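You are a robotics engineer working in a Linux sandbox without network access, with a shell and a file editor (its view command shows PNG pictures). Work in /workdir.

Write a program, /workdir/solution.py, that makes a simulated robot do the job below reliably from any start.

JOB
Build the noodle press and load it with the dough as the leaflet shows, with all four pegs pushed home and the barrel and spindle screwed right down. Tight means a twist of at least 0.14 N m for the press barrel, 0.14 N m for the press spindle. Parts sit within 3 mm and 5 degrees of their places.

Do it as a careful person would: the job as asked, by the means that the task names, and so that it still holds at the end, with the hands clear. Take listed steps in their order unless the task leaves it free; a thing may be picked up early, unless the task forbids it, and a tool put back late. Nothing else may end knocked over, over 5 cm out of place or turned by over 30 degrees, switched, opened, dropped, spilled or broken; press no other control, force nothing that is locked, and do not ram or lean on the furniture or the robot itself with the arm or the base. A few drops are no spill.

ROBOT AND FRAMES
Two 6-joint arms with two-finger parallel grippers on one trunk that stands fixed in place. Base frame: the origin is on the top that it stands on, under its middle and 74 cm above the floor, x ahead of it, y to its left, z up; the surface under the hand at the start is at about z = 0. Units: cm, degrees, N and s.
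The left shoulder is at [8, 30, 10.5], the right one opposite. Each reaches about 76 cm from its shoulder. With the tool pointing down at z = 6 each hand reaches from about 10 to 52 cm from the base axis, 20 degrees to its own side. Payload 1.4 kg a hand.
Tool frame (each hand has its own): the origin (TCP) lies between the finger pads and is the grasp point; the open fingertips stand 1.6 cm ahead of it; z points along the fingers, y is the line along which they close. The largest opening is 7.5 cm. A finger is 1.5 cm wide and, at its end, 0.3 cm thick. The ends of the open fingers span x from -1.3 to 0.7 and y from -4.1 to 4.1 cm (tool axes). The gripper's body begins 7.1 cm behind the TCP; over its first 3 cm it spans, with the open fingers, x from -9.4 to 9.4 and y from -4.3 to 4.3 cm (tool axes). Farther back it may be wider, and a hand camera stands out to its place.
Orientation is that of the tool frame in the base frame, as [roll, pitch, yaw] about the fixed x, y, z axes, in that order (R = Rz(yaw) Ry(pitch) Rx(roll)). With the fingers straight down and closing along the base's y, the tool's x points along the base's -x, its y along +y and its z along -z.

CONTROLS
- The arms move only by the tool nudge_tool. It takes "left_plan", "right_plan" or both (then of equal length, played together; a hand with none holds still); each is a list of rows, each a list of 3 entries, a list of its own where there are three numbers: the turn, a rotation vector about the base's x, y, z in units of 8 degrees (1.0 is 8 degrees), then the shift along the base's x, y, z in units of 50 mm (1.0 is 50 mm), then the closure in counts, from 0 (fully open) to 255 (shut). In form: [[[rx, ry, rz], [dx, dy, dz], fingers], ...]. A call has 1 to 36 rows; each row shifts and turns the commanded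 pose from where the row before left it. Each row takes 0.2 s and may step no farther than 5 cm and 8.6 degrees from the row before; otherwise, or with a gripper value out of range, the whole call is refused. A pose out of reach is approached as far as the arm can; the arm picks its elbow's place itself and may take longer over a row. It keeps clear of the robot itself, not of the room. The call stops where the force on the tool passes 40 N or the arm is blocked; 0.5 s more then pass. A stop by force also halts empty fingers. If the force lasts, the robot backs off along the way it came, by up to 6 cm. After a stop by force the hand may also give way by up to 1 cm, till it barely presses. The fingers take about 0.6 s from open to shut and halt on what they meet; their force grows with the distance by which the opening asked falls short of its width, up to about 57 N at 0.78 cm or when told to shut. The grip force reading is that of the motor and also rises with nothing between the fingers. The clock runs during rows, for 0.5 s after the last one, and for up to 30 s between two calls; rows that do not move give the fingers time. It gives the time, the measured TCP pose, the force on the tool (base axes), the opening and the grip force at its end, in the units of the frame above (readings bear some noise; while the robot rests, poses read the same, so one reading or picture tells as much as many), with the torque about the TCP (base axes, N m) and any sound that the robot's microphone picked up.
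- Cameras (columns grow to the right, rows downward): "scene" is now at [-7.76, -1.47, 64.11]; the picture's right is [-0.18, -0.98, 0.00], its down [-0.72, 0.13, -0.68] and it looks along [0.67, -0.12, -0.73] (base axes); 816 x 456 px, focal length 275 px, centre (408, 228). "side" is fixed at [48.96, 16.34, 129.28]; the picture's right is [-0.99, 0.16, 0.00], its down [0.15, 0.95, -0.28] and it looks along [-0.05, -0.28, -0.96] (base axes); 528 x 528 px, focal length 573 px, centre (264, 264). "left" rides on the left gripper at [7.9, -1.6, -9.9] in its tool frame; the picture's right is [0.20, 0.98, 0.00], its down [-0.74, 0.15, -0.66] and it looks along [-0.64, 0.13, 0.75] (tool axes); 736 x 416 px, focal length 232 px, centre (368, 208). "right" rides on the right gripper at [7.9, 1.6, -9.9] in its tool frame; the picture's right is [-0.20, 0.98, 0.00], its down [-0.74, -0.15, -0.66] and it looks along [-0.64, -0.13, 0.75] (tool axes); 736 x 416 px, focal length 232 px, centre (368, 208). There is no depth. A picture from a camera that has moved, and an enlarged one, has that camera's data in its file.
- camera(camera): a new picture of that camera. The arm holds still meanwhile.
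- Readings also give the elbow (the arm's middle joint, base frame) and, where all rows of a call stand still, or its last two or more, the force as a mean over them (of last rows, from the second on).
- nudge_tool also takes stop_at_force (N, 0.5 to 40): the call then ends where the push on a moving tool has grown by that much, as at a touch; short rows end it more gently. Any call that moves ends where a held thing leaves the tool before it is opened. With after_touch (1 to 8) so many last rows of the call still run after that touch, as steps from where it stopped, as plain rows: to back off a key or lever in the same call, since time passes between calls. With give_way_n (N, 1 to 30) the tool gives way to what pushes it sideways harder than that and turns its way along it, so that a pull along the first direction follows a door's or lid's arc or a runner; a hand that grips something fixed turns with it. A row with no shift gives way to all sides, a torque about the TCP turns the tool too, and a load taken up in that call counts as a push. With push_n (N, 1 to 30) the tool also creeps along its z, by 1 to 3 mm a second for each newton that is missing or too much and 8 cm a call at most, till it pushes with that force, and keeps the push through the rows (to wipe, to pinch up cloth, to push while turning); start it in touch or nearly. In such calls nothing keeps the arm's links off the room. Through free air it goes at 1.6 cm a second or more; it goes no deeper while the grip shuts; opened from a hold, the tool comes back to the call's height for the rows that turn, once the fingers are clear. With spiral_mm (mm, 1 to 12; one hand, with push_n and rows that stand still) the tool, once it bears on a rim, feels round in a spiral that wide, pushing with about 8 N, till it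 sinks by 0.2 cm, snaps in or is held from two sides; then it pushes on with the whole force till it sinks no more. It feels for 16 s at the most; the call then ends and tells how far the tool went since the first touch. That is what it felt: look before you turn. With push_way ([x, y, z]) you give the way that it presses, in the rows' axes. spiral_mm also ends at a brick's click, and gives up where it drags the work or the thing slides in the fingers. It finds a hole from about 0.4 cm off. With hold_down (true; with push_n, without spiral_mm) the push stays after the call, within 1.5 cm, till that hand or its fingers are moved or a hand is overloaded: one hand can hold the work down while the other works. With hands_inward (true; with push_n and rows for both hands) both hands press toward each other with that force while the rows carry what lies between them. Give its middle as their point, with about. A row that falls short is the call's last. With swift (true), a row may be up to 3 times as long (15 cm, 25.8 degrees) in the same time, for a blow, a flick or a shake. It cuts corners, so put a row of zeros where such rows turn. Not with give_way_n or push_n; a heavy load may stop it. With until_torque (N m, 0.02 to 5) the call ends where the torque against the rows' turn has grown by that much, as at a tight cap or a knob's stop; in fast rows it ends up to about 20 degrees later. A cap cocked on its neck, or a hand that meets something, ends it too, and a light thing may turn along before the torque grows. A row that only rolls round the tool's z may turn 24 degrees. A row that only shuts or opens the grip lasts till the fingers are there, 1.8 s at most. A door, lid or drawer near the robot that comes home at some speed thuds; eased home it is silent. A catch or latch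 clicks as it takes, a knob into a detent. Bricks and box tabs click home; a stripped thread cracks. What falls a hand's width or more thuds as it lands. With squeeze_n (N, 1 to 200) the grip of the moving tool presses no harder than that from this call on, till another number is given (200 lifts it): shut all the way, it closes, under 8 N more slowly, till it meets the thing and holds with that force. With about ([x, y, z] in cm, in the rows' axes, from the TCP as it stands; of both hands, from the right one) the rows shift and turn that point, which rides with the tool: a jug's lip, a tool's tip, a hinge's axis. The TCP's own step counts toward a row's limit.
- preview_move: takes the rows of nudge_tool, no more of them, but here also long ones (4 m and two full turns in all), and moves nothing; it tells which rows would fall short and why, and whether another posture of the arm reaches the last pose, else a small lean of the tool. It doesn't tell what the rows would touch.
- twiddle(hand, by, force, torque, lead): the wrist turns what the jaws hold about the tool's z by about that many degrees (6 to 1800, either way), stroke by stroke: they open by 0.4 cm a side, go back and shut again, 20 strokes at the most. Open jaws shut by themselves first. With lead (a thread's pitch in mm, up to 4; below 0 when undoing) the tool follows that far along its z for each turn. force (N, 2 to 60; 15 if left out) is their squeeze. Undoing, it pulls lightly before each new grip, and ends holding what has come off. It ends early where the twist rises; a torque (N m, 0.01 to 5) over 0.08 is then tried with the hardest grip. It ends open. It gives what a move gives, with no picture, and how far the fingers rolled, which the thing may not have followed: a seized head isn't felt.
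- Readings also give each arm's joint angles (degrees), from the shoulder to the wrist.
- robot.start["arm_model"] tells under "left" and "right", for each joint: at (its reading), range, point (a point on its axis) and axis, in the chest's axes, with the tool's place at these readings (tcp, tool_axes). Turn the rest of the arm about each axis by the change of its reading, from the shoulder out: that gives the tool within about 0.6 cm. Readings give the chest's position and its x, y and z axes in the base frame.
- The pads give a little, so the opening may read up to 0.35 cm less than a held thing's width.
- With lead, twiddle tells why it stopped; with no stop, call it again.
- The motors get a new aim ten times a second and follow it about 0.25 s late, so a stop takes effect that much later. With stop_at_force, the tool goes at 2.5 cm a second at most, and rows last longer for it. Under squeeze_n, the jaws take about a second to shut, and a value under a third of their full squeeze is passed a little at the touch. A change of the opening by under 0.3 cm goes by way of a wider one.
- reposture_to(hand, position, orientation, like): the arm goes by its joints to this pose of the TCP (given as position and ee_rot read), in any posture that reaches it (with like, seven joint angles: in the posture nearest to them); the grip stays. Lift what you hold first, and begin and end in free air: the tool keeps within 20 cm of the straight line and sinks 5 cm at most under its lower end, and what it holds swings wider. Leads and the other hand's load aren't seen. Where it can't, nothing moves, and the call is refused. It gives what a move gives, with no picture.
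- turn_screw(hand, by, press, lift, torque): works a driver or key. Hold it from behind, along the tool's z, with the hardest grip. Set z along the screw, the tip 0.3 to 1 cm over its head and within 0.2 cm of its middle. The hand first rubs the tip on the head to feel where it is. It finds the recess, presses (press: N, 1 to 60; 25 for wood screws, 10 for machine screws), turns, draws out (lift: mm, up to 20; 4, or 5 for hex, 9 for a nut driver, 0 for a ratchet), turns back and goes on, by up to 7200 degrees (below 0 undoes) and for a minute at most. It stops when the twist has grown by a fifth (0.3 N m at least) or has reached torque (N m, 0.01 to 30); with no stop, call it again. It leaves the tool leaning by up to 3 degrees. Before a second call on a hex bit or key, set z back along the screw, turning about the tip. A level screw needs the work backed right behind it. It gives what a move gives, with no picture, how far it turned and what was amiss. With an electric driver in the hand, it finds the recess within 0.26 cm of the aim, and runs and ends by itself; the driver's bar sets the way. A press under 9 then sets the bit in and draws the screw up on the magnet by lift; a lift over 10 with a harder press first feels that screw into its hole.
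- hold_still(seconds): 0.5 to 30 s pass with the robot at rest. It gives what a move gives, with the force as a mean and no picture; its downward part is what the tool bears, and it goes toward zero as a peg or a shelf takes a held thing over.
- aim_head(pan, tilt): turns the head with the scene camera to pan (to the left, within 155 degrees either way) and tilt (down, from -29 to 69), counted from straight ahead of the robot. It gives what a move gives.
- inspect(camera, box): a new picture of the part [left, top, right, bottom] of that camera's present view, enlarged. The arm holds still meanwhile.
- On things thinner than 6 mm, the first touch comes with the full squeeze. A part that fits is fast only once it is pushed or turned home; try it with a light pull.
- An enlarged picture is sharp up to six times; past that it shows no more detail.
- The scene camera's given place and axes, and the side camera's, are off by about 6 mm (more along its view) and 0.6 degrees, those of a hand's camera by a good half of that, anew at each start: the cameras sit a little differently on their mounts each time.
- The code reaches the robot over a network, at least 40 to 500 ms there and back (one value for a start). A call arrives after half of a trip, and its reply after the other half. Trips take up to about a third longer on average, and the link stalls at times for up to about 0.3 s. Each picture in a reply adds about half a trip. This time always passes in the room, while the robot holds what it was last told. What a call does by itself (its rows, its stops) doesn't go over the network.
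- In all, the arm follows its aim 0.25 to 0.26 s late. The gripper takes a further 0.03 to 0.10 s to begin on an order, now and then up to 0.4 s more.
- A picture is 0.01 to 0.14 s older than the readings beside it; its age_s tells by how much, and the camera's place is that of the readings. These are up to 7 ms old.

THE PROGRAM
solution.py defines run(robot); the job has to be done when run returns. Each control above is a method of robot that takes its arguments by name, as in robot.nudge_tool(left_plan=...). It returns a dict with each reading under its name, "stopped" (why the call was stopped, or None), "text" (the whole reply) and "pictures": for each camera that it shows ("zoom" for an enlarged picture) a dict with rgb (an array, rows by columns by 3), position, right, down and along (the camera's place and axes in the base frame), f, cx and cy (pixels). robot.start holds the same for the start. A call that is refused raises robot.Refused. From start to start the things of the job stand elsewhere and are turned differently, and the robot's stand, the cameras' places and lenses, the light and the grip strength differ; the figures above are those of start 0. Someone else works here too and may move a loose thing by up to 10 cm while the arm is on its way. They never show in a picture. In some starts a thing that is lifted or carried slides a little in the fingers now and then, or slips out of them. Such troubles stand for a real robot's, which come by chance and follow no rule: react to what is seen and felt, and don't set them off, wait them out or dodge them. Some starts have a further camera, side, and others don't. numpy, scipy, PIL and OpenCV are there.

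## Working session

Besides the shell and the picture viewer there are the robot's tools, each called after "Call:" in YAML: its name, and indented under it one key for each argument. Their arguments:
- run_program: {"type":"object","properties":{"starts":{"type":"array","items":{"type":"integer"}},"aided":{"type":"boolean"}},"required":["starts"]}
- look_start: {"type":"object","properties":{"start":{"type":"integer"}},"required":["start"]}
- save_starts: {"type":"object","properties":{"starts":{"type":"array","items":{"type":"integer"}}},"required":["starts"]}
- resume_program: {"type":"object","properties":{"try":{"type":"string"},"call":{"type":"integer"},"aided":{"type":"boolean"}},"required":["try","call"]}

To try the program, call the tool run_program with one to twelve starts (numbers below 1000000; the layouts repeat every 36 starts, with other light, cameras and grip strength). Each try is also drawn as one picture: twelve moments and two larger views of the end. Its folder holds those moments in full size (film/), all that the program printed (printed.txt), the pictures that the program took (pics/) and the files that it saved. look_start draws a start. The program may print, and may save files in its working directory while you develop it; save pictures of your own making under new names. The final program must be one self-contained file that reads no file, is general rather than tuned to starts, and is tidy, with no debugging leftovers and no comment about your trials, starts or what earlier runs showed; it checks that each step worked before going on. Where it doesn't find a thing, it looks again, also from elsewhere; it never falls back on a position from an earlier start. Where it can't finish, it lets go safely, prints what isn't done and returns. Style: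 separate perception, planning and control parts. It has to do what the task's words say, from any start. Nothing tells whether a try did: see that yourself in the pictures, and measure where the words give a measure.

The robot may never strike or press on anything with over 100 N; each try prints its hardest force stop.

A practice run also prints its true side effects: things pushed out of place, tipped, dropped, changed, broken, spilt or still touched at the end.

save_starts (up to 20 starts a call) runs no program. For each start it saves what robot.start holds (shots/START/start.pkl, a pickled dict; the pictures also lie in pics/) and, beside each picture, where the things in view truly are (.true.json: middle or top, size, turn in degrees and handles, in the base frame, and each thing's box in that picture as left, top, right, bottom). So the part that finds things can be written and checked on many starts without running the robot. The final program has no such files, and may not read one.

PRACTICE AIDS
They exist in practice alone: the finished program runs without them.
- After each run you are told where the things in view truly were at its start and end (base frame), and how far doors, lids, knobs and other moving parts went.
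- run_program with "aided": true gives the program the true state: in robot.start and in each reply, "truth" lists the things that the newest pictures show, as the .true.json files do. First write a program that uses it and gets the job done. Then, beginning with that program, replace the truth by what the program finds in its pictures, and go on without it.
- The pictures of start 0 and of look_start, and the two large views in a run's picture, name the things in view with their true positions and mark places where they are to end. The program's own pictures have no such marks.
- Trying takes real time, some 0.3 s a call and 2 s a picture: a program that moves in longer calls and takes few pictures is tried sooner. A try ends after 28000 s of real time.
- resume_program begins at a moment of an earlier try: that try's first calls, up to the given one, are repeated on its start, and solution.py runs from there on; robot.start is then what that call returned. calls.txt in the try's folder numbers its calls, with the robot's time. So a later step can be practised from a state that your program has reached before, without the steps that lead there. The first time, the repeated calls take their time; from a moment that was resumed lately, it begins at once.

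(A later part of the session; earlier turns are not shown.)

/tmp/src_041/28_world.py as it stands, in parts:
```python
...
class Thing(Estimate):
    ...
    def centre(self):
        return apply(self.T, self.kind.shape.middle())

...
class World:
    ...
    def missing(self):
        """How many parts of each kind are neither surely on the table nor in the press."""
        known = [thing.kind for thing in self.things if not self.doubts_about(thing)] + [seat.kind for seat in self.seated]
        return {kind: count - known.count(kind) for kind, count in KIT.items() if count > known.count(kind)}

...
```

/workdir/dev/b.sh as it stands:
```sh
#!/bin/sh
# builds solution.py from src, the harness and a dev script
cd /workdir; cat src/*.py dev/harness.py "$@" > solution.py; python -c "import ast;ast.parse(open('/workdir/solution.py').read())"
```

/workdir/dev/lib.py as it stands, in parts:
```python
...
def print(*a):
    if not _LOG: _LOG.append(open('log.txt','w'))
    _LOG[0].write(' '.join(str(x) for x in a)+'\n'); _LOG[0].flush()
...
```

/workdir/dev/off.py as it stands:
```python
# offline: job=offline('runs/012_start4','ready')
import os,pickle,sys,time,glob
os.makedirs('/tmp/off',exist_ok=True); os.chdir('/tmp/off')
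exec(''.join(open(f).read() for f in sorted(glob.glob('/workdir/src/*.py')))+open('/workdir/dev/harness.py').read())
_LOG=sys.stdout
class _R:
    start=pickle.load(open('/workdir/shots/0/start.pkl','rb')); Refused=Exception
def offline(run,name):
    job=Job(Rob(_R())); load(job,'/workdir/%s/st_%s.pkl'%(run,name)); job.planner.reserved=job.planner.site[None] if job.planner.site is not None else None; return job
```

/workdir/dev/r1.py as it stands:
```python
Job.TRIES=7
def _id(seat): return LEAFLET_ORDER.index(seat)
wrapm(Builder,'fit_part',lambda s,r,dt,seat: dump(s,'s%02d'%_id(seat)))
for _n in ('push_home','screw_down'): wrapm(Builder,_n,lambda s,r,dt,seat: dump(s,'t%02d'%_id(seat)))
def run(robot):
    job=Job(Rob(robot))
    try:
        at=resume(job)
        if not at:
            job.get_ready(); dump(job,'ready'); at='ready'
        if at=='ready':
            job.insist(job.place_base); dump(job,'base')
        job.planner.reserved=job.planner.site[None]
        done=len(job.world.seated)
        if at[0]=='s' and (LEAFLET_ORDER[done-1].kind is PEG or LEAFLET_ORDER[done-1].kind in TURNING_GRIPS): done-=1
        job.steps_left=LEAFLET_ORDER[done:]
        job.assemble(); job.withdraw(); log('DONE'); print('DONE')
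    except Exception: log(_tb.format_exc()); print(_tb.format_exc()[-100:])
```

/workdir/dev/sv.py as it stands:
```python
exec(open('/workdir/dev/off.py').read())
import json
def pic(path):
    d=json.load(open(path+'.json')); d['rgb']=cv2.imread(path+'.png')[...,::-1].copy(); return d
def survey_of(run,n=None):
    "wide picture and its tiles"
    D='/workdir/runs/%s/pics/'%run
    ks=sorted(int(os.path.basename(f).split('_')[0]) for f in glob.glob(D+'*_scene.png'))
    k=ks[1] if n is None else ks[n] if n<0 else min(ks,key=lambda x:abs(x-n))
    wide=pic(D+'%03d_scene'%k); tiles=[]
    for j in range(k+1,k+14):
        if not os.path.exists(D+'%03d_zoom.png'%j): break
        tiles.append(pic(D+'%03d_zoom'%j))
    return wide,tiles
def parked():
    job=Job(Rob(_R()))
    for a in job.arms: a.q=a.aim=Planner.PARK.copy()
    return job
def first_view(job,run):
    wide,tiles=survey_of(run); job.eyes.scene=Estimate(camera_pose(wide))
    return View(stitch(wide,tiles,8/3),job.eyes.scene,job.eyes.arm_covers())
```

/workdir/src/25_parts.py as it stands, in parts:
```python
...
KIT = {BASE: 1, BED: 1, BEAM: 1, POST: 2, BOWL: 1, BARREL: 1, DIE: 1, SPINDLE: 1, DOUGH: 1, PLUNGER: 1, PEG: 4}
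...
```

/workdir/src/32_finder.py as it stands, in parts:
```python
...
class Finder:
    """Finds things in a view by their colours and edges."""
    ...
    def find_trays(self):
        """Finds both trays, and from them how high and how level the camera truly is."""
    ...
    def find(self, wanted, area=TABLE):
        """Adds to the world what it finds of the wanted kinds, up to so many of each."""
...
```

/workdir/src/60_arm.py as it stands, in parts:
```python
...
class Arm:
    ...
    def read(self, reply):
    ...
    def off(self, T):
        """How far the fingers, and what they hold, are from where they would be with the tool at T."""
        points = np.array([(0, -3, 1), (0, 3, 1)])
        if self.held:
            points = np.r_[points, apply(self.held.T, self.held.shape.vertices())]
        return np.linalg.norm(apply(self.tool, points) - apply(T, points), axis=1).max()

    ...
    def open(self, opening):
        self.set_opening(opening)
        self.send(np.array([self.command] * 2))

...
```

```bash
cd /workdir; export OMP_NUM_THREADS=1; cat > /tmp/reg.py <<'EOF'
import sys
src=open('/workdir/dev/off.py').read()
if sys.argv[1]=='old': src=src.replace('/workdir/src/','/tmp/src_041/')
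exec(src)
s=open('/workdir/dev/sv.py').read(); exec(s[s.index('import json'):])
for run in sys.argv[2:]:
    job=parked(); v=first_view(job,run); t=time.time()
    F=Finder(v,job.world); F.find_trays(); F.find(KIT)
    print(sys.argv[1],run,'%.0fs'%(time.time()-t),len(job.world.things),{k.name:n for k,n in job.world.missing().items()}, ' '.join('%s:%.0f,%.0f'%(t.kind.name[:3],*t.centre[:2]) for t in sorted(job.world.things,key=lambda t:(t.kind.name,t.centre[0])) if t.kind.bulk<12),flush=True)
EOF
R="040_start10 040_start12 040_start15 040_start16 040_start19 040_start21 040_start22 040_start23 040_start24 040_start25"
(python /tmp/reg.py old $R > /tmp/reg_old.txt 2>&1 &) ; python /tmp/reg.py new $R > /tmp/reg_new.txt 2>&1; sleep 5; paste -d'\n' /tmp/reg_old.txt /tmp/reg_new.txt
```

```text
Traceback (most recent call last):
#0 t0   FOUND 15 cpu 5.5
  File "/tmp/reg.py", line 4, in <module>
new 040_start10 6s 17 {} bar:36,-18 die:12,-16 dou:38,-24 peg:12,-8 peg:23,-21 peg:26,-29 peg:29,-18 plu:43,27 spi:38,-36
    exec(src)
#0 t0   FOUND 14 cpu 9.3
    ~~~~^^^^^
new 040_start12 10s 16 {'peg': 1} bar:35,-41 die:35,-32 dou:39,-59 peg:22,-35 peg:28,-45 peg:28,-37 plu:24,-7 spi:48,-46
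  File "<string>", line 4, in <module>
#0 t0   FOUND 14 cpu 5.6
  File "<string>", line 3331, in <module>
new 040_start15 6s 16 {'bed': 1} bar:36,-28 die:18,-7 dou:43,-46 peg:24,-28 peg:24,-34 peg:29,-28 peg:33,-51 plu:14,-19 spi:51,-42
  File "<string>", line 3297, in wrapm
#0 t0   FOUND 15 cpu 5.7
AttributeError: type object 'Eyes' has no attribute 'identify'
new 040_start16 6s 17 {} bar:35,-19 die:32,-34 dou:34,-26 peg:6,-10 peg:13,-19 peg:23,-34 peg:24,-19 plu:22,4 spi:49,-34

#0 t0   FOUND 15 cpu 5.9

new 040_start19 6s 17 {} bar:33,-28 die:32,-19 dou:35,-37 peg:4,-17 peg:28,-29 peg:29,-40 peg:32,-46 plu:40,-49 spi:42,-39

#0 t0   FOUND 15 cpu 5.9

new 040_start21 6s 17 {} bar:42,-17 die:27,-36 dou:37,-25 peg:17,-15 peg:23,-21 peg:28,-7 peg:30,-26 plu:34,11 spi:45,-32

#0 t0   FOUND 15 cpu 6.0

new 040_start22 7s 17 {} bar:35,-20 die:13,-8 dou:43,-37 peg:24,-19 peg:25,-28 peg:29,-17 peg:29,-23 plu:20,15 spi:47,-27

#0 t0   FOUND 14 cpu 5.6

new 040_start23 6s 16 {'bowl': 1} bar:37,-18 die:15,0 dou:40,-28 peg:11,-13 peg:24,-37 peg:24,-23 peg:29,-15 plu:36,-34 spi:49,-25

#0 t0   FOUND 14 cpu 9.3

new 040_start24 10s 16 {'peg': 1} bar:34,-42 die:24,-48 dou:43,-49 peg:24,-37 peg:27,-59 peg:29,-37 plu:57,-5 spi:48,-45

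#0 t0   FOUND 15 cpu 5.4

new 040_start25 6s 17 {} bar:39,-43 die:41,6 dou:45,-59 peg:24,-38 peg:31,-57 peg:32,-47 peg:37,-54 plu:48,-14 spi:50,-51
```

```bash
cd /workdir; for s in 12 15 23 24; do grep "FOUND" runs/040_start$s/log.txt | head -3 | cut -c1-200; done; cat dev/harness.py
```

```text
#17 t16   FOUND 14 cpu 8.2
#38 t65   FOUND [('peg', '(9.49 -45.57 -0.01 y-165.9 t0.0)')] cpu 0.3
#576 t1145   FOUND [('spindle', '(46.73 -45.53 0.44 y-15.3 t0.0)')] cpu 1.5
#17 t16   FOUND 14 cpu 4.7
#39 t62   FOUND [] cpu 0.2
#42 t70   FOUND [] cpu 0.0
#14 t14   FOUND 13 cpu 7.8
#36 t67   FOUND [] cpu 0.2
#38 t69   FOUND [] cpu 0.2
#17 t16   FOUND 13 cpu 11.0
#38 t65   FOUND [('peg', '(9.34 -43.92 0.00 y149.9 t0.0)')] cpu 2.6
#41 t76   FOUND [] cpu 0.0


# ---- dev harness ----
import pickle as _pk, time as _tm, os as _os, traceback as _tb, builtins as _bi
np.set_printoptions(precision=2,suppress=True,linewidth=220)
cv2.setNumThreads(1)
_LOG=open('log.txt','w'); _T0=_tm.time(); _ST=dict(calls=0,time=0,last=None,pic=0)
def log(*a): _LOG.write('#%d t%.0f '%(_ST['calls'],_ST['time'])+' '.join(('%.2f'%x if isinstance(x,(float,np.floating)) else str(x)) for x in a)+'\n'); _LOG.flush()
def ps(T): return '(%.2f %.2f %.2f y%.1f t%.1f)'%(*T[:3,3],yaw_of(T),tilt_of(T))
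def dv(A,B): s=step_between(A,B); return '[%.2f %.2f %.2f | %.1f %.1f %.1f]'%(*s[3:],*(s[:3]/RAD))
class Rob:
    def __init__(s,r): s.r=r; s.start=r.start; s.Refused=r.Refused; _ST['last']=r.start; _ST['time']=r.start['time']
    def __getattr__(s,n):
        def f(**k):
            out=getattr(s.r,n)(**k); _ST['calls']+=1
            if 'time' in out: _ST['time']=out['time']
            if 'left_position' in out: _ST['last']=out
            if out.get('truth'): _ST['truth']=out['truth']
            if out.get('stopped'): log('STOPPED',out['stopped'])
            snd=[l for l in out.get('text','').split('\n') if 'sound' in l.lower() or 'hear' in l.lower()]
            snd+=[l for l in out.get('text','').split('\n') if l and not l.startswith(('left_','right_','time','chest','head','left joints allow','right joints allow','{'))]
            snd=[l for l in snd if not (out.get('stopped') and l.startswith(out['stopped'][:20]))]
            if snd and n=='nudge_tool': log('TEXT',snd)
            return out
        return f
def wrapm(cls,name,after=None,before=None):
    f=getattr(cls,name)
    def g(self,*a,**k):
        if before: before(self,*a,**k)
        t=_tm.process_time(); r=f(self,*a,**k)
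        if after: after(self,r,_tm.process_time()-t,*a,**k)
        return r
    setattr(cls,name,g)
def _fl(self,r,dt,postures,pace=1.0,free=True,**k):
    L=_ST['last']; log('   mv',self.side[0],'free' if free else 'CONT',ps(self.tool),'miss',dv(self.model.tool(self.aim),self.tool),'F',L[self.side+'_wrist_force'],'M',L[self.side+'_wrist_torque'],'op %.2f'%self.opening,k or '')
wrapm(Arm,'follow',_fl)
wrapm(Arm,'shut',lambda s,r,dt,*a: log('   shut',s.side,a,s.opening,_ST['last'][s.side+'_finger_force']))
_FITS=[]; _fit0=fit
def fit(sights,*a,**k):
    r=_fit0(sights,*a,**k); _FITS.extend(s for s in sights if s.view.size[0]<1000); del _FITS[:-120]; return r
def overlay(name,views):
    ims=[]
    for v in views:
        im=v.rgb.copy(); last={}
        for s in _FITS:
            if s.view.rgb is v.rgb and hasattr(s,'points'): last[(id(s.shape),)+tuple(np.round(s.pose.T[:2,3]/3))]=s
        for s in last.values():
            if len(s.points):
                for p,w in zip(s.view.project(apply(s.pose.T,s.points)),s.support): cv2.circle(im,(int(p[0]*16),int(p[1]*16)),8,(0,255,0) if w>.5 else (255,0,255),-1,cv2.LINE_AA,4)
        ims.append(im)
    cv2.imwrite(name+'.jpg',np.concatenate(ims,1)[...,::-1],[cv2.IMWRITE_JPEG_QUALITY,92])
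def _lb(self,arm,thing=None,*a,**k): _ST['b']=(arm.tool,thing.T if thing else None,arm.held.T if arm.held else None); _ST['q']=[]
def _la(self,r,dt,arm,thing=None,*a,**k):
    b=_ST['b']; n='k%04d'%_ST['calls']
    log('  LOOK',n,arm.side,r,'q',' '.join(_ST['q']),'tool',dv(b[0],arm.tool),(thing.kind.name+dv(b[1],thing.T)) if thing else '',('held '+dv(b[2],arm.held.T)) if arm.held and b[2] is not None else '','cpu %.1f'%dt)
    overlay(n,self.views)
wrapm(Eyes,'look',_la,_lb)
wrapm(Eyes,'look_from_head',lambda s,r,dt,arm,f:(_ST['q'].append('HEAD %s'%[round(x.quality(),2) for x in _FITS[-2:]]),_la(s,r,dt,arm)),lambda s,arm,f:_lb(s,arm))
for _n in ('measure_held','place_camera','measure'):
    wrapm(Eyes,_n,(lambda n: lambda s,r,dt,*a,**k: _ST.setdefault('q',[]).append('%s=%.2f'%(n[-4:],r[0] if isinstance(r,tuple) else r)))(_n))
wrapm(Eyes,'identify',lambda s,r,dt,t,v,q: log('  IDENTIFY',t.kind.name,q,'->',r,ps(t.T),'cpu %.1f'%dt))
wrapm(Eyes,'calibrate_fingers',lambda s,r,dt,arm: log('  fingers',arm.side,r,dv(ArmModel(arm.side).mount,arm.model.mount)))
wrapm(Finder,'find',lambda s,r,dt,*a,**k: log('  FOUND',[(t.kind.name,ps(t.T)) for t in r] if len(r)<6 else len(r),'cpu %.1f'%dt))
def _mv(s,m,dt,*a): m.arm and log(' PLAN',m.arm.side,m.part.kind.name,ps(m.part.T),'cost %.1f'%m.cost,'grip',([g.pose is m.take.grip.pose for g in m.part.kind.grips+m.part.kind.spare]+[True]).index(True),'w%.1f'%m.take.grip.width,'tool tilt %.0f head %.0f'%(180-tilt_of(m.take.tool),azimuth(-m.take.tool[:3,0]+m.take.tool[:3,2])),'put',ps(m.put) if m.put is not None else None,'cpu %.1f'%dt)
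wrapm(Planner,'next_move',_mv); wrapm(Planner,'move_off_site',_mv)
wrapm(Planner,'choose_site',lambda s,r,dt: log(' SITE',ps(s.site),'cpu %.1f'%dt))
wrapm(Room,'route',lambda s,r,dt,*a,**k: log('   route',len(r),'cpu %.1f'%dt) if len(r)>2 else None)
_KINDS={k.name:k for k in list(KIT)+[FRAME_TRAY,FITTINGS_TRAY]}
def dump(job,name):
    th=lambda t:(t.kind.name,t.T)
    d=dict(things=[th(t) for t in job.world.things],site=job.planner.site,scene=job.eyes.scene.T if job.eyes.scene else None,calls=_ST['calls'],seated=[(s.name,T) for s,T in job.world.seated.items()],left=len(job.steps_left),
      arms=[dict({k:v for k,v in vars(a).items() if isinstance(v,(np.ndarray,int,float,bool))},model={k:v for k,v in vars(a.model).items() if k!='linkage'},held=th(a.held) if a.held else None,grip=tuple(a.grip) if a.grip else None) for a in job.arms])
    _pk.dump({n:(v.rgb.shape,v.f,v.centre) for n,v in job.eyes.lenses.items()},open('lenses.pkl','wb'))
    _pk.dump(d,open('st_%s.pkl'%name,'wb')); log('STATE',name,'real %.0f'%(_tm.time()-_T0),'rss',__import__('resource').getrusage(0).ru_maxrss//1024)
def load(job,path):
    d=_pk.load(open(path,'rb')); mk=lambda t:Thing(_KINDS[t[0]],t[1])
    job.world.things[:]=[mk(t) for t in d['things']]; job.planner.site=d['site']; job.eyes.scene=Estimate(d['scene']); _ST['calls']=d['calls']
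    job.steps_left=LEAFLET_ORDER[14-d.get('left',14-len(d['seated'])):]
    for n,T in d['seated']: job.world.set_seat([s for s in LEAFLET_ORDER if s.name==n][0],T)
    S0=_pk.load(open(_os.path.dirname(path)+'/lenses.pkl','rb')) if _os.path.exists(_os.path.dirname(path)+'/lenses.pkl') else {}
    for n,(sh,f,c) in S0.items(): job.eyes.lenses[n]=View(dict(rgb=np.zeros(sh,np.uint8),f=f,cx=c[0]+.5,cy=c[1]+.5),job.eyes.scene)
    for a,x in zip(job.arms,d['arms']):
        vars(a.model).update(x.pop('model')); h=x.pop('held'); g=x.pop('grip'); vars(a).update(x); a.held=mk(h) if h else None; a.grip=Grip(*g) if g else None; pass
def resume(job):
    "finds the saved state whose arm postures are those of robot.start"
    import glob
    if job.robot.start['time']<1: return None
    start=_os.getcwd().split('_start')[-1].split('_')[0]; best=[]
    for f in glob.glob('/workdir/runs/*_start%s*/st_*.pkl'%start):
        d=_pk.load(open(f,'rb')); best.append((round(sum(np.abs(a.q-x['q']).max() for a,x in zip(job.arms,d['arms'])),1),f))
    e,f=min(best); load(job,f); log('RESUMED',f,e); return f.split('st_')[-1][:-4]
Job.report=staticmethod(lambda e: log('MISHAP',type(e).__name__,e,' < '.join(f.name for f in _tb.extract_tb(e.__traceback__)[::-1] if f.name!='g')))
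wrapm(Finder,'review',lambda s,r,dt: log('  REVIEW missing',[k.name for k in s.world.missing()],'cpu %.1f'%dt) or cv2.imwrite('v%04d.jpg'%_ST['calls'],s.view.rgb[...,::-1]))
wrapm(Arm,'shake_loose',lambda s,r,dt: log('   mv shake',dv(s.model.tool(s.aim),s.tool),'off %.2f'%s.off(s.model.tool(s.aim))))
def _se(s,r,dt,arm,seat,place,*a): n='k%04d'%_ST['calls']; log('  CHECK',n,seat.name,'q',' '.join(_ST.get('q',[])[-3:]),*((dv(place,r),ps(r),seat.holds(r)) if r is not None else ('NONE',))); overlay(n,s.views)
wrapm(Eyes,'look_at_seat',_se)
wrapm(Eyes,'dough_in_barrel',lambda s,r,dt: (log('  CHECK k%04d dough'%_ST['calls'],r),overlay('k%04d'%_ST['calls'],s.views)))
wrapm(Eyes,'hand_views',lambda s,r,dt,*a: setattr(s,'views',r))
wrapm(Eyes,'head_view',lambda s,r,dt,*a: setattr(s,'views',[r]))
wrapm(Builder,'stroke',lambda s,r,dt,sc,sq: log('STROKE',sc.seat.name,'sq',sq,'h',sc.height(),'head',sc.heading()-sc.last,'twist',r,ps(s.press.T)))
wrapm(Builder,'push_in',lambda s,r,dt,f: log(' PUSHED',f.seat.name,r,'dist',f.distance()))
wrapm(Builder,'lower_dough',lambda s,r,dt,f: log(' PUSHED',f.seat.name,r,'dist',f.distance()))
wrapm(Builder,'wiggle',lambda s,r,dt,f,d: log(' WIGGLE',f.seat.name,d,'dist',f.distance()))
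wrapm(Planner,'move_along',lambda s,m,dt,way: log(' PLAN base',m.arm.side,'cost',m.cost,len(m.put),'of',len(way),'tilt %.0f'%(180-tilt_of(m.take.tool)),ps(way[0]),ps(way[-1]),'cpu %.1f'%dt))
wrapm(Finder,'looks_like',lambda s,r,dt,t,si: _ST.setdefault('q',[]).append('col=%.2f'%r) if si.shape is None else None)
```

```bash
cd /workdir; cp -r src /tmp/src_043; sed -i 's/^Job.TRIES=7/Job.TRIES=9/' dev/r1.py; dev/b.sh dev/r1.py
```

```text
(no output)
```

Call:
run_program:
  starts: [0,1,2,4,7,8,10,13,17,24]

```text
start 0: the program ran to its end; ended at 1395 s after 700 calls; force stops 0; side effects: none; picture: runs/043_start0/film.png
truly, at the start (base frame, cm): press base middle [55.2, -8.8, 1.6], turned 91.0 degrees; press post middle [48.8, 22.8, 13.3], turned -94.0 degrees; press post middle [48.2, 13.8, 13.3], turned -94.0 degrees; steel bowl middle [46.7, -42.0, 2.7], turned -90.0 degrees; press bed middle [39.0, 19.0, 1.8], turned -94.0 degrees; noodle die middle [47.9, -24.3, 0.8], turned 87.0 degrees; rice dough middle [33.8, -54.2, 1.9], turned 6.0 degrees; press plunger middle [24.0, -25.1, 2.4], turned -163.0 degrees; press beam middle [31.8, 18.9, 1.5], turned -92.0 degrees; press peg middle [28.2, -43.5, 1.4], turned 52.0 degrees; press peg middle [24.2, -50.4, 1.4], turned 31.0 degrees; press peg middle [14.5, -35.8, 0.9], turned 85.0 degrees; press peg middle [12.8, -56.0, 0.9], turned 31.0 degrees; press barrel middle [37.9, -44.9, 3.6], turned -89.0 degrees; press spindle middle [47.7, -65.7, 3.9], turned -16.0 degrees; frame tray middle [37.5, 19.1, 1.4], turned -94.0 degrees
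truly, at the end (base frame, cm): press base middle [36.6, -8.0, 1.6], turned 80.0 degrees; press post middle [38.0, -0.2, 13.4], turned -101.0 degrees; press post middle [35.1, -15.9, 13.4], turned -100.0 degrees; steel bowl middle [36.5, -8.1, 5.0], turned -2.0 degrees; press bed middle [36.6, -8.0, 10.1], turned -101.0 degrees; noodle die middle [36.5, -8.1, 11.6], turned 54.0 degrees; rice dough middle [36.5, -8.0, 13.7], turned 1.0 degrees; press plunger middle [36.5, -8.1, 17.5], turned 103.0 degrees; press beam middle [36.6, -8.0, 22.4], turned -101.0 degrees; press peg middle [35.1, -16.0, 11.5], turned 80.0 degrees; press peg middle [38.1, -0.1, 11.5], turned -101.0 degrees; press peg middle [38.1, -0.1, 24.3], turned -101.0 degrees; press peg middle [35.1, -16.0, 24.3], turned 83.0 degrees; press barrel middle [36.6, -8.0, 13.7], turned -22.0 degrees; press spindle middle [36.6, -8.0, 24.2], turned 79.0 degrees; fittings tray middle [37.2, -47.5, 1.6], turned -90.0 degrees
DONE

start 1: the program ran to its end; ended at 1590 s after 664 calls; force stops 0; side effects: none; picture: runs/043_start1/film.png
truly, at the start (base frame, cm): press base middle [17.2, 13.3, 1.6], turned 174.0 degrees; press post middle [53.9, 57.1, 13.3], turned -88.0 degrees; press post middle [54.2, 48.1, 13.3], turned -88.0 degrees; steel bowl middle [52.0, 23.6, 2.2], turned 31.0 degrees; press bed middle [44.6, 52.3, 1.8], turned -88.0 degrees; noodle die middle [46.7, -37.9, 0.8], turned -79.0 degrees; rice dough middle [32.9, -24.2, 1.9], turned 102.0 degrees; press plunger middle [47.0, -11.1, 2.9], turned -157.0 degrees; press beam middle [31.9, 51.5, 1.5], turned -78.0 degrees; press peg middle [28.7, -17.8, 1.4], turned -90.0 degrees; press peg middle [28.7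, -23.7, 1.4], turned 90.0 degrees; press peg middle [12.3, -10.3, 0.9], turned -156.0 degrees; press peg middle [10.2, -16.3, 0.9], turned 82.0 degrees; press barrel middle [37.3, -16.2, 3.6], turned -178.0 degrees; press spindle middle [44.7, -25.9, 4.4], turned -94.0 degrees; fittings tray middle [37.2, -17.5, 1.6], turned -90.0 degrees
truly, at the end (base frame, cm): press base middle [34.6, 10.2, 1.6], turned 103.0 degrees; press post middle [36.4, 2.4, 13.4], turned -77.0 degrees; press post middle [32.7, 18.0, 13.4], turned -77.0 degrees; steel bowl middle [34.6, 10.2, 5.0], turned -62.0 degrees; press bed middle [34.6, 10.2, 10.1], turned -77.0 degrees; noodle die middle [34.6, 10.3, 11.6], turned -75.0 degrees; rice dough middle [34.4, 10.2, 13.7], turned 44.0 degrees; press plunger middle [34.6, 10.1, 17.5], turned -117.0 degrees; press beam middle [34.6, 10.2, 22.4], turned 103.0 degrees; press peg middle [32.8, 18.1, 11.5], turned -78.0 degrees; press peg middle [36.4, 2.3, 11.5], turned 103.0 degrees; press peg middle [36.4, 2.4, 24.3], turned 104.0 degrees; press peg middle [32.7, 18.2, 24.3], turned -73.0 degrees; press barrel middle [34.6, 10.2, 13.7], turned 110.0 degrees; press spindle middle [34.6, 10.2, 24.2], turned -77.0 degrees; frame tray middle [43.1, 52.3, 1.4], turned -88.0 degrees
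DONE

start 2: the program ran to its end; ended at 1145 s after 622 calls; force stops 0; side effects: none; picture: runs/043_start2/film.png
truly, at the start (base frame, cm): press base middle [38.5, -13.6, 1.6], turned -93.0 degrees; press post middle [48.6, 24.2, 13.3], turned -91.0 degrees; press post middle [48.5, 15.2, 13.3], turned -91.0 degrees; steel bowl middle [47.7, -39.9, 2.7], turned 93.0 degrees; press bed middle [53.5, -3.7, 1.3], turned -111.0 degrees; noodle die middle [24.7, -18.6, 0.8], turned 81.0 degrees; rice dough middle [35.7, -56.0, 1.9], turned -90.0 degrees; press plunger middle [20.1, -27.3, 2.4], turned -151.0 degrees; press beam middle [33.6, 19.1, 1.5], turned -46.0 degrees; press peg middle [28.7, -47.8, 1.4], turned -90.0 degrees; press peg middle [32.0, -67.1, 0.9], turned 41.0 degrees; press peg middle [18.3, -53.2, 0.9], turned 116.0 degrees; press peg middle [2.8, -50.1, 0.9], turned -172.0 degrees; press barrel middle [37.4, -49.9, 3.6], turned 71.0 degrees; press spindle middle [40.6, -66.2, 3.9], turned 36.0 degrees; frame tray middle [37.5, 19.8, 1.4], turned -91.0 degrees
truly, at the end (base frame, cm): press base middle [38.3, -8.4, 1.6], turned -100.0 degrees; press post middle [39.7, -0.5, 13.4], turned -101.0 degrees; press post middle [36.7, -16.3, 13.4], turned -101.0 degrees; steel bowl middle [38.2, -8.4, 5.0], turned 178.0 degrees; press bed middle [38.2, -8.4, 10.1], turned 79.0 degrees; noodle die middle [38.2, -8.5, 11.6], turned 129.0 degrees; rice dough middle [38.3, -8.3, 13.7], turned -5.0 degrees; press plunger middle [38.2, -8.3, 17.5], turned -58.0 degrees; press beam middle [38.2, -8.4, 22.4], turned -101.0 degrees; press peg middle [36.7, -16.4, 11.5], turned 79.0 degrees; press peg middle [39.8,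 -0.5, 11.5], turned -101.0 degrees; press peg middle [36.8, -16.3, 24.3], turned 79.0 degrees; press peg middle [2.8, -50.1, 0.9], turned -172.0 degrees; press barrel middle [38.2, -8.4, 13.7], turned 51.0 degrees; press spindle middle [40.6, -66.2, 3.9], turned 36.0 degrees; sticky rice ball middle [21.7, -57.5, -18.2], turned -90.0 degrees
.py", line 3248, in insist
    raise Stuck(str(trouble))
<run_path>.Stuck: the peg is not as it was

start 4: the program ran to its end; ended at 1710 s after 784 calls; force stops 0; side effects: none; picture: runs/043_start4/film.png
truly, at the start (base frame, cm): press base middle [53.3, 17.3, 1.6], turned -162.0 degrees; press post middle [48.8, 48.6, 13.3], turned -92.0 degrees; press post middle [48.6, 39.6, 13.3], turned -92.0 degrees; steel bowl middle [24.0, 1.1, 2.2], turned -81.0 degrees; press bed middle [26.7, 20.9, 1.3], turned 180.0 degrees; noodle die middle [8.6, -7.6, 0.8], turned 124.0 degrees; rice dough middle [29.4, -43.2, 1.4], turned -40.0 degrees; press plunger middle [41.4, -40.4, 2.4], turned -23.0 degrees; press beam middle [25.3, 45.3, 1.5], turned 81.0 degrees; press peg middle [25.6, -22.6, 1.4], turned 88.0 degrees; press peg middle [25.1, -29.7, 1.4], turned -65.0 degrees; press peg middle [23.7, -16.9, 1.4], turned 31.0 degrees; press peg middle [5.2, -16.1, 0.9], turned -92.0 degrees; press barrel middle [30.7, -22.5, 3.6], turned -90.0 degrees; press spindle middle [41.7, -27.1, 4.4], turned -136.0 degrees; fittings tray middle [32.2, -22.5, 1.6], turned -90.0 degrees
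truly, at the end (base frame, cm): press base middle [32.8, 5.5, 1.6], turned -84.0 degrees; press post middle [33.7, -2.5, 13.4], turned -84.0 degrees; press post middle [32.0, 13.5, 13.4], turned -84.0 degrees; steel bowl middle [32.8, 5.5, 5.0], turned -101.0 degrees; press bed middle [32.9, 5.5, 10.1], turned -84.0 degrees; noodle die middle [32.9, 5.4, 11.6], turned 6.0 degrees; rice dough middle [33.0, 5.3, 13.7], turned -85.0 degrees; press plunger middle [32.8, 5.6, 17.5], turned -38.0 degrees; press beam middle [32.9, 5.5, 22.4], turned -84.0 degrees; press peg middle [33.6, -2.5, 24.3], turned 96.0 degrees; press peg middle [33.7, -2.7, 11.5], turned 97.0 degrees; press peg middle [32.1, 13.5, 11.5], turned -85.0 degrees; press peg middle [31.9, 13.5, 24.3], turned -84.0 degrees; press barrel middle [32.9, 5.5, 13.7], turned -39.0 degrees; press spindle middle [32.9, 5.5, 24.2], turned -85.0 degrees; frame tray middle [37.7, 44.4, 1.4], turned -92.0 degrees
DONE

start 7: the program ran to its end; ended at 1371 s after 699 calls; force stops 0; side effects: none; picture: runs/043_start7/film.png
truly, at the start (base frame, cm): press base middle [33.9, 15.8, 1.6], turned 89.0 degrees; press post middle [48.9, 63.2, 13.3], turned -85.0 degrees; press post middle [49.7, 54.2, 13.3], turned -85.0 degrees; steel bowl middle [41.7, -7.0, 2.7], turned -90.0 degrees; press bed middle [39.8, 58.0, 1.8], turned -85.0 degrees; noodle die middle [28.9, -27.5, 0.8], turned -33.0 degrees; rice dough middle [30.7, -21.0, 1.9], turned -90.0 degrees; press plunger middle [45.4, 16.7, 2.4], turned 103.0 degrees; press beam middle [32.3, 33.7, 1.0], turned -4.0 degrees; press peg middle [26.5, -4.3, 1.4], turned 33.0 degrees; press peg middle [23.7, -18.7, 1.4], turned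 90.0 degrees; press peg middle [19.9, -7.2, 1.4], turned 171.0 degrees; press peg middle [18.1, -21.0, 1.4], turned 128.0 degrees; press barrel middle [37.3, -16.4, 3.6], turned 168.0 degrees; press spindle middle [41.7, -26.2, 3.9], turned 133.0 degrees; fittings tray middle [32.2, -12.5, 1.6], turned -90.0 degrees
truly, at the end (base frame, cm): press base middle [36.1, 14.2, 1.6], turned 106.0 degrees; press post middle [38.4, 6.5, 13.4], turned -74.0 degrees; press post middle [33.9, 21.9, 13.4], turned -74.0 degrees; steel bowl middle [36.1, 14.1, 5.0], turned -82.0 degrees; press bed middle [36.2, 14.1, 10.1], turned -74.0 degrees; noodle die middle [36.2, 14.1, 11.6], turned 49.0 degrees; rice dough middle [36.1, 14.2, 13.7], turned -18.0 degrees; press plunger middle [36.1, 14.2, 17.5], turned 74.0 degrees; press beam middle [36.2, 14.2, 22.4], turned -74.0 degrees; press peg middle [38.4, 6.4, 11.5], turned 106.0 degrees; press peg middle [38.5, 6.3, 24.3], turned 111.0 degrees; press peg middle [33.9, 21.9, 11.5], turned -74.0 degrees; press peg middle [33.9, 21.9, 24.3], turned -72.0 degrees; press barrel middle [36.2, 14.1, 13.7], turned -155.0 degrees; press spindle middle [36.2, 14.2, 24.2], turned 106.0 degrees; blue napkin middle [37.2, -60.8, 1.5], its own corners [[34.3, -51.8, 2.6], [29.8, -67.7, 0.1], [44.2, -65.4, 0.1], [44.4, -51.1, 0.1]], 29% lying open
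DONE

start 8: the program ran to its end; ended at 1347 s after 692 calls; force stops 0; side effects: none; picture: runs/043_start8/film.png
truly, at the start (base frame, cm): press base middle [45.4, 24.8, 1.6], turned -140.0 degrees; press post middle [48.7, 56.5, 13.3], turned -97.0 degrees; press post middle [47.6, 47.5, 13.3], turned -97.0 degrees; steel bowl middle [23.3, 11.7, 2.2], turned 127.0 degrees; press bed middle [38.8, 53.2, 1.8], turned -97.0 degrees; noodle die middle [39.2, -4.5, 1.3], turned 57.0 degrees; rice dough middle [30.7, -21.0, 1.9], turned -90.0 degrees; press plunger middle [36.7, 6.4, 2.4], turned -148.0 degrees; press beam middle [27.6, 54.4, 1.5], turned 82.0 degrees; press peg middle [24.3, -18.1, 1.4], turned -17.0 degrees; press peg middle [31.3, -32.5, 0.9], turned -39.0 degrees; press peg middle [18.7, -12.8, 1.4], turned -90.0 degrees; press peg middle [23.6, -32.3, 0.9], turned -113.0 degrees; press barrel middle [30.7, -12.5, 3.6], turned -90.0 degrees; press spindle middle [39.9, -21.6, 4.4], turned -40.0 degrees; fittings tray middle [32.2, -12.5, 1.6], turned -90.0 degrees
truly, at the end (base frame, cm): press base middle [37.5, 15.6, 1.6], turned -73.0 degrees; press post middle [35.1, 23.3, 13.4], turned -73.0 degrees; press post middle [39.8, 8.0, 13.4], turned -73.0 degrees; steel bowl middle [37.4, 15.6, 5.0], turned 141.0 degrees; press bed middle [37.5, 15.6, 10.1], turned -73.0 degrees; noodle die middle [37.5, 15.7, 11.6], turned 80.0 degrees; rice dough middle [37.3, 15.6, 13.7], turned -11.0 degrees; press plunger middle [37.4, 15.7, 17.5], turned -109.0 degrees; press beam middle [37.5, 15.7, 22.4], turned -73.0 degrees; press peg middle [39.8, 7.9, 11.5], turned 106.0 degrees; press peg middle [39.8, 7.9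, 24.3], turned 107.0 degrees; press peg middle [35.2, 23.4, 11.5], turned -73.0 degrees; press peg middle [35.1, 23.4, 24.3], turned -74.0 degrees; press barrel middle [37.5, 15.6, 13.7], turned -10.0 degrees; press spindle middle [37.5, 15.7, 24.2], turned -70.0 degrees; frame tray middle [37.3, 53.4, 1.4], turned -97.0 degrees
DONE

start 10: the program ran to its end; ended at 1383 s after 670 calls; force stops 0; side effects: none; picture: runs/043_start10/film.png
truly, at the start (base frame, cm): press base middle [58.8, 24.8, 1.6], turned -83.0 degrees; press post middle [47.6, 57.2, 13.3], turned -90.0 degrees; press post middle [47.7, 48.2, 13.3], turned -90.0 degrees; steel bowl middle [37.7, 5.6, 2.2], turned -27.0 degrees; press bed middle [38.2, 52.6, 1.8], turned -90.0 degrees; noodle die middle [11.7, -15.9, 0.8], turned 113.0 degrees; rice dough middle [38.3, -24.0, 1.9], turned 67.0 degrees; press plunger middle [43.1, 26.8, 2.4], turned -156.0 degrees; press beam middle [29.2, 52.5, 1.5], turned -90.0 degrees; press peg middle [28.7, -17.8, 1.4], turned -90.0 degrees; press peg middle [26.4, -29.2, 1.4], turned -3.0 degrees; press peg middle [12.3, -7.4, 0.9], turned -160.0 degrees; press peg middle [23.3, -21.2, 1.4], turned 67.0 degrees; press barrel middle [35.7, -17.5, 3.6], turned -90.0 degrees; press spindle middle [37.6, -35.5, 3.9], turned -125.0 degrees; fittings tray middle [37.2, -17.5, 1.6], turned -90.0 degrees
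truly, at the end (base frame, cm): press base middle [33.8, 10.1, 1.6], turned -76.0 degrees; press post middle [35.7, 2.3, 13.4], turned -76.0 degrees; press post middle [32.0, 17.8, 13.4], turned -77.0 degrees; steel bowl middle [33.8, 10.1, 5.0], turned -102.0 degrees; press bed middle [33.9, 10.0, 10.1], turned -77.0 degrees; noodle die middle [33.8, 10.0, 11.6], turned -150.0 degrees; rice dough middle [33.9, 9.8, 13.7], turned 137.0 degrees; press plunger middle [33.9, 10.1, 17.5], turned 99.0 degrees; press beam middle [33.9, 10.1, 22.4], turned 104.0 degrees; press peg middle [32.0, 17.9, 11.5], turned -77.0 degrees; press peg middle [31.9, 18.0, 24.3], turned -75.0 degrees; press peg middle [35.8, 2.2, 11.5], turned 104.0 degrees; press peg middle [35.8, 2.2, 24.3], turned 108.0 degrees; press barrel middle [33.9, 10.0, 13.7], turned -160.0 degrees; press spindle middle [33.9, 10.1, 24.2], turned -77.0 degrees; frame tray middle [36.7, 52.6, 1.4], turned -90.0 degrees
DONE

start 13: the program ran to its end; ended at 1315 s after 712 calls; force stops 0; side effects: none; picture: runs/043_start13/film.png
truly, at the start (base frame, cm): press base middle [35.8, -9.7, 1.6], turned 164.0 degrees; press post middle [47.5, 25.6, 13.3], turned -91.0 degrees; press post middle [47.4, 16.6, 13.3], turned -91.0 degrees; steel bowl middle [27.1, -27.3, 2.2], turned -56.0 degrees; press bed middle [38.0, 21.2, 1.8], turned -91.0 degrees; noodle die middle [45.5, -23.5, 0.8], turned 179.0 degrees; rice dough middle [34.2, -65.4, 1.4], turned 11.0 degrees; press plunger middle [44.2, -30.7, 2.4], turned 179.0 degrees; press beam middle [29.0, 21.3, 1.5], turned -91.0 degrees; press peg middle [29.7, -51.3, 1.4], turned 34.0 degrees; press peg middle [29.9, -58.1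, 1.4], turned 145.0 degrees; press peg middle [10.1, -44.9, 0.9], turned -37.0 degrees; press peg middle [15.0, -63.8, 0.9], turned 121.0 degrees; press barrel middle [35.7, -47.5, 3.6], turned -90.0 degrees; press spindle middle [48.6, -66.9, 3.9], turned 114.0 degrees; frame tray middle [36.5, 21.2, 1.4], turned -91.0 degrees
truly, at the end (base frame, cm): press base middle [36.4, -6.4, 1.6], turned 82.0 degrees; press post middle [37.5, 1.5, 13.4], turned -99.0 degrees; press post middle [35.3, -14.3, 13.4], turned -98.0 degrees; steel bowl middle [36.4, -6.4, 5.0], turned -13.0 degrees; press bed middle [36.4, -6.4, 10.1], turned -98.0 degrees; noodle die middle [36.4, -6.4, 11.6], turned 131.0 degrees; rice dough middle [36.3, -6.3, 13.7], turned 88.0 degrees; press plunger middle [36.3, -6.3, 17.5], turned 141.0 degrees; press beam middle [36.4, -6.4, 22.4], turned -98.0 degrees; press peg middle [35.2, -14.4, 11.5], turned 81.0 degrees; press peg middle [37.6, 1.6, 24.3], turned -99.0 degrees; press peg middle [37.6, 1.6, 11.5], turned -99.0 degrees; press peg middle [35.3, -14.3, 24.3], turned 82.0 degrees; press barrel middle [36.4, -6.4, 13.7], turned -6.0 degrees; press spindle middle [36.4, -6.4, 24.2], turned -97.0 degrees; fittings tray middle [37.2, -47.5, 1.6], turned -90.0 degrees
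DONE

start 17: the program ran to its end; ended at 1514 s after 782 calls; force stops 0; side effects: np dough broken; picture: runs/043_start17/film.png
truly, at the start (base frame, cm): press base middle [58.5, -12.7, 1.6], turned 15.0 degrees; press post middle [48.6, 27.6, 13.3], turned -72.0 degrees; press post middle [51.4, 19.0, 13.3], turned -72.0 degrees; steel bowl middle [22.7, -9.1, 2.2], turned -145.0 degrees; press bed middle [41.0, 20.4, 1.8], turned -72.0 degrees; noodle die middle [43.5, -43.2, 1.3], turned 116.0 degrees; rice dough middle [34.2, -58.2, 1.9], turned 151.0 degrees; press plunger middle [51.0, -50.9, 2.9], turned -85.0 degrees; press beam middle [32.4, 17.6, 1.5], turned -72.0 degrees; press peg middle [28.7, -47.8, 1.4], turned -90.0 degrees; press peg middle [39.5, -68.3, 0.9], turned 73.0 degrees; press peg middle [23.7, -47.8, 1.4], turned -90.0 degrees; press peg middle [14.5, -58.2, 0.9], turned -4.0 degrees; press barrel middle [34.0, -46.3, 3.6], turned -156.0 degrees; press spindle middle [43.4, -59.2, 2.1], turned 176.0 degrees; frame tray middle [39.6, 19.9, 1.4], turned -72.0 degrees
truly, at the end (base frame, cm): press base middle [37.8, -10.6, 1.6], turned 77.0 degrees; press post middle [39.5, -2.8, 13.4], turned -103.0 degrees; press post middle [36.0, -18.4, 13.4], turned -103.0 degrees; steel bowl middle [37.7, -10.6, 5.0], turned -146.0 degrees; press bed middle [37.7, -10.6, 10.1], turned -103.0 degrees; noodle die middle [37.7, -10.6, 11.6], turned 172.0 degrees; rice dough middle [37.5, -10.4, 13.7], turned -61.0 degrees; press plunger middle [37.7, -10.5, 17.5], turned -89.0 degrees; press beam middle [37.8, -10.6, 22.4], turned -103.0 degrees; press peg middle [39.6, -2.7, 24.3], turned -101.0 degrees;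 press peg middle [35.9, -18.7, 24.3], turned 81.0 degrees; press peg middle [39.5, -2.7, 11.5], turned -103.0 degrees; press peg middle [35.9, -18.5, 11.5], turned 77.0 degrees; press barrel middle [37.7, -10.6, 13.7], turned 161.0 degrees; press spindle middle [37.8, -10.6, 24.2], turned 77.0 degrees; fittings tray middle [37.2, -47.6, 1.6], turned -90.0 degrees
DONE

start 24: the program ran to its end; ended at 1413 s after 755 calls; force stops 0; side effects: none; picture: runs/043_start24/film.png
truly, at the start (base frame, cm): press base middle [32.9, -3.7, 1.6], turned 168.0 degrees; press post middle [50.4, 31.1, 13.3], turned -112.0 degrees; press post middle [47.1, 22.7, 13.3], turned -112.0 degrees; steel bowl middle [46.7, -32.0, 2.7], turned -90.0 degrees; press bed middle [39.9, 30.4, 1.8], turned -112.0 degrees; noodle die middle [23.8, -47.9, 1.3], turned -159.0 degrees; rice dough middle [41.6, -48.5, 1.9], turned -56.0 degrees; press plunger middle [56.3, -5.3, 2.4], turned 169.0 degrees; press beam middle [31.6, 33.7, 1.5], turned -112.0 degrees; press peg middle [28.7, -37.8, 1.4], turned -90.0 degrees; press peg middle [26.5, -58.9, 0.9], turned -168.0 degrees; press peg middle [23.7, -37.8, 1.4], turned -90.0 degrees; press peg middle [9.3, -44.1, 0.9], turned 150.0 degrees; press barrel middle [34.2, -42.6, 3.6], turned 177.0 degrees; press spindle middle [48.2, -45.0, 4.4], turned -90.0 degrees; frame tray middle [38.6, 31.0, 1.4], turned -112.0 degrees
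truly, at the end (base frame, cm): press base middle [33.3, -0.1, 1.6], turned 99.0 degrees; press post middle [34.6, -8.0, 13.4], turned -81.0 degrees; press post middle [32.1, 7.9, 13.4], turned -82.0 degrees; steel bowl middle [33.3, -0.1, 5.0], turned 9.0 degrees; press bed middle [33.3, -0.1, 10.1], turned -81.0 degrees; noodle die middle [33.3, -0.1, 11.6], turned -35.0 degrees; rice dough middle [33.2, -0.1, 13.7], turned -33.0 degrees; press plunger middle [33.2, -0.1, 17.5], turned 167.0 degrees; press beam middle [33.3, -0.1, 22.4], turned 99.0 degrees; press peg middle [34.6, -8.1, 11.5], turned 99.0 degrees; press peg middle [34.6, -8.1, 24.3], turned 98.0 degrees; press peg middle [32.1, 7.9, 11.5], turned -81.0 degrees; press peg middle [32.1, 7.9, 24.3], turned -80.0 degrees; press barrel middle [33.3, -0.1, 13.7], turned -85.0 degrees; press spindle middle [33.3, -0.1, 24.2], turned -83.0 degrees; fittings tray middle [37.2, -37.5, 1.6], turned -90.0 degrees
DONE
```

```bash
cd /workdir; for s in 0 1 2 4 7 8 10 13 17 24; do echo == $s; grep "MISHAP\|IDENT" runs/043_start$s/log.txt | cut -c1-170; done
```

```text
== 0
#56 t141 MISHAP Mishap stopped in row 7 (right hand): the held thing left the tool; the commanded pose is now the measured one send < follow < trace < slide < carry_base 
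== 1
== 2
#526 t1044 MISHAP Mishap the peg is not as it was approach < pick < make < take_for < fit_part < do_step < insist
#538 t1057 MISHAP Mishap the peg is not as it was approach < pick < make < take_for < fit_part < do_step < insist
#550 t1070 MISHAP Mishap the peg is not as it was approach < pick < make < take_for < fit_part < do_step < insist
#562 t1082 MISHAP Mishap the peg is not as it was approach < pick < make < take_for < fit_part < do_step < insist
#574 t1094 MISHAP Mishap the peg is not as it was approach < pick < make < take_for < fit_part < do_step < insist
#586 t1107 MISHAP Mishap the peg is not as it was approach < pick < make < take_for < fit_part < do_step < insist
#598 t1119 MISHAP Mishap the peg is not as it was approach < pick < make < take_for < fit_part < do_step < insist
#610 t1132 MISHAP Mishap the peg is not as it was approach < pick < make < take_for < fit_part < do_step < insist
#622 t1144 MISHAP Mishap the peg is not as it was approach < pick < make < take_for < fit_part < do_step < insist
== 4
#49 t120 MISHAP Mishap the bowl is not where it was approach < pick < make < place_base < insist
#467 t1020 MISHAP Mishap stopped in row 8 (right hand): the held thing left the tool; the commanded pose is now the measured one send < follow < trace < slide < lower_dou
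#479 t1038   IDENTIFY dough 0.45 -> 0.45 (52.52 -2.05 0.70 y141.8 t83.2) cpu 0.3
#479 t1038 MISHAP Mishap the dough is not where it seemed to be examine < take_for < fit_part < do_step < insist
#571 t1227 MISHAP Mishap the arm fell short of a pose send < follow < go < travel < approach < pick < make < take_for < fit_part < do_step < insist
#589 t1261 MISHAP Mishap the fingers shut to 2.0 cm on the peg pick < make < take_for < fit_part < do_step < insist
== 7
#196 t371   IDENTIFY peg 0.07 -> 0.07 (24.51 -18.98 0.49 y94.1 t0.1) cpu 0.3
#196 t371 MISHAP Mishap the peg is not where it was approach < pick < make < take_for < fit_part < do_step < insist
== 8
== 10
== 13
#569 t1055   IDENTIFY spindle 0.62 -> 0.62 (48.58 -67.22 -0.07 y-161.1 t0.4) cpu 2.1
#569 t1055 MISHAP Mishap the spindle is not as it was approach < pick < make < take_for < fit_part < do_step < insist
#581 t1067 MISHAP Mishap the spindle is not as it was approach < pick < make < take_for < fit_part < do_step < insist
== 17
#44 t101 MISHAP Mishap stopped in row 6 (right hand): the held thing left the tool; the commanded pose is now the measured one send < follow < trace < slide < pick < carr
#409 t805   IDENTIFY dough 0.35 -> 0.72 (35.32 -57.66 0.38 y-24.2 t0.2) cpu 0.3
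#409 t805 MISHAP Mishap the dough is not as it was approach < pick < make < take_for < fit_part < do_step < insist
#436 t848 MISHAP Mishap the part has left the fingers send < shake_loose < lower_dough < insert < fit_part < do_step < insist
== 24
#403 t781   IDENTIFY dough 0.35 -> 0.75 (42.07 -48.36 0.43 y16.3 t1.1) cpu 0.2
#403 t781 MISHAP Mishap the dough is not as it was approach < pick < make < take_for < fit_part < do_step < insist
#585 t1112   IDENTIFY spindle 0.67 -> 0.67 (48.44 -45.09 0.53 y-15.1 t0.3) cpu 1.3
#585 t1112 MISHAP Mishap the spindle is not as it was approach < pick < make < take_for < fit_part < do_step < insist
#600 t1124 MISHAP Mishap the spindle is not as it was approach < pick < make < take_for < fit_part < do_step < insist
```

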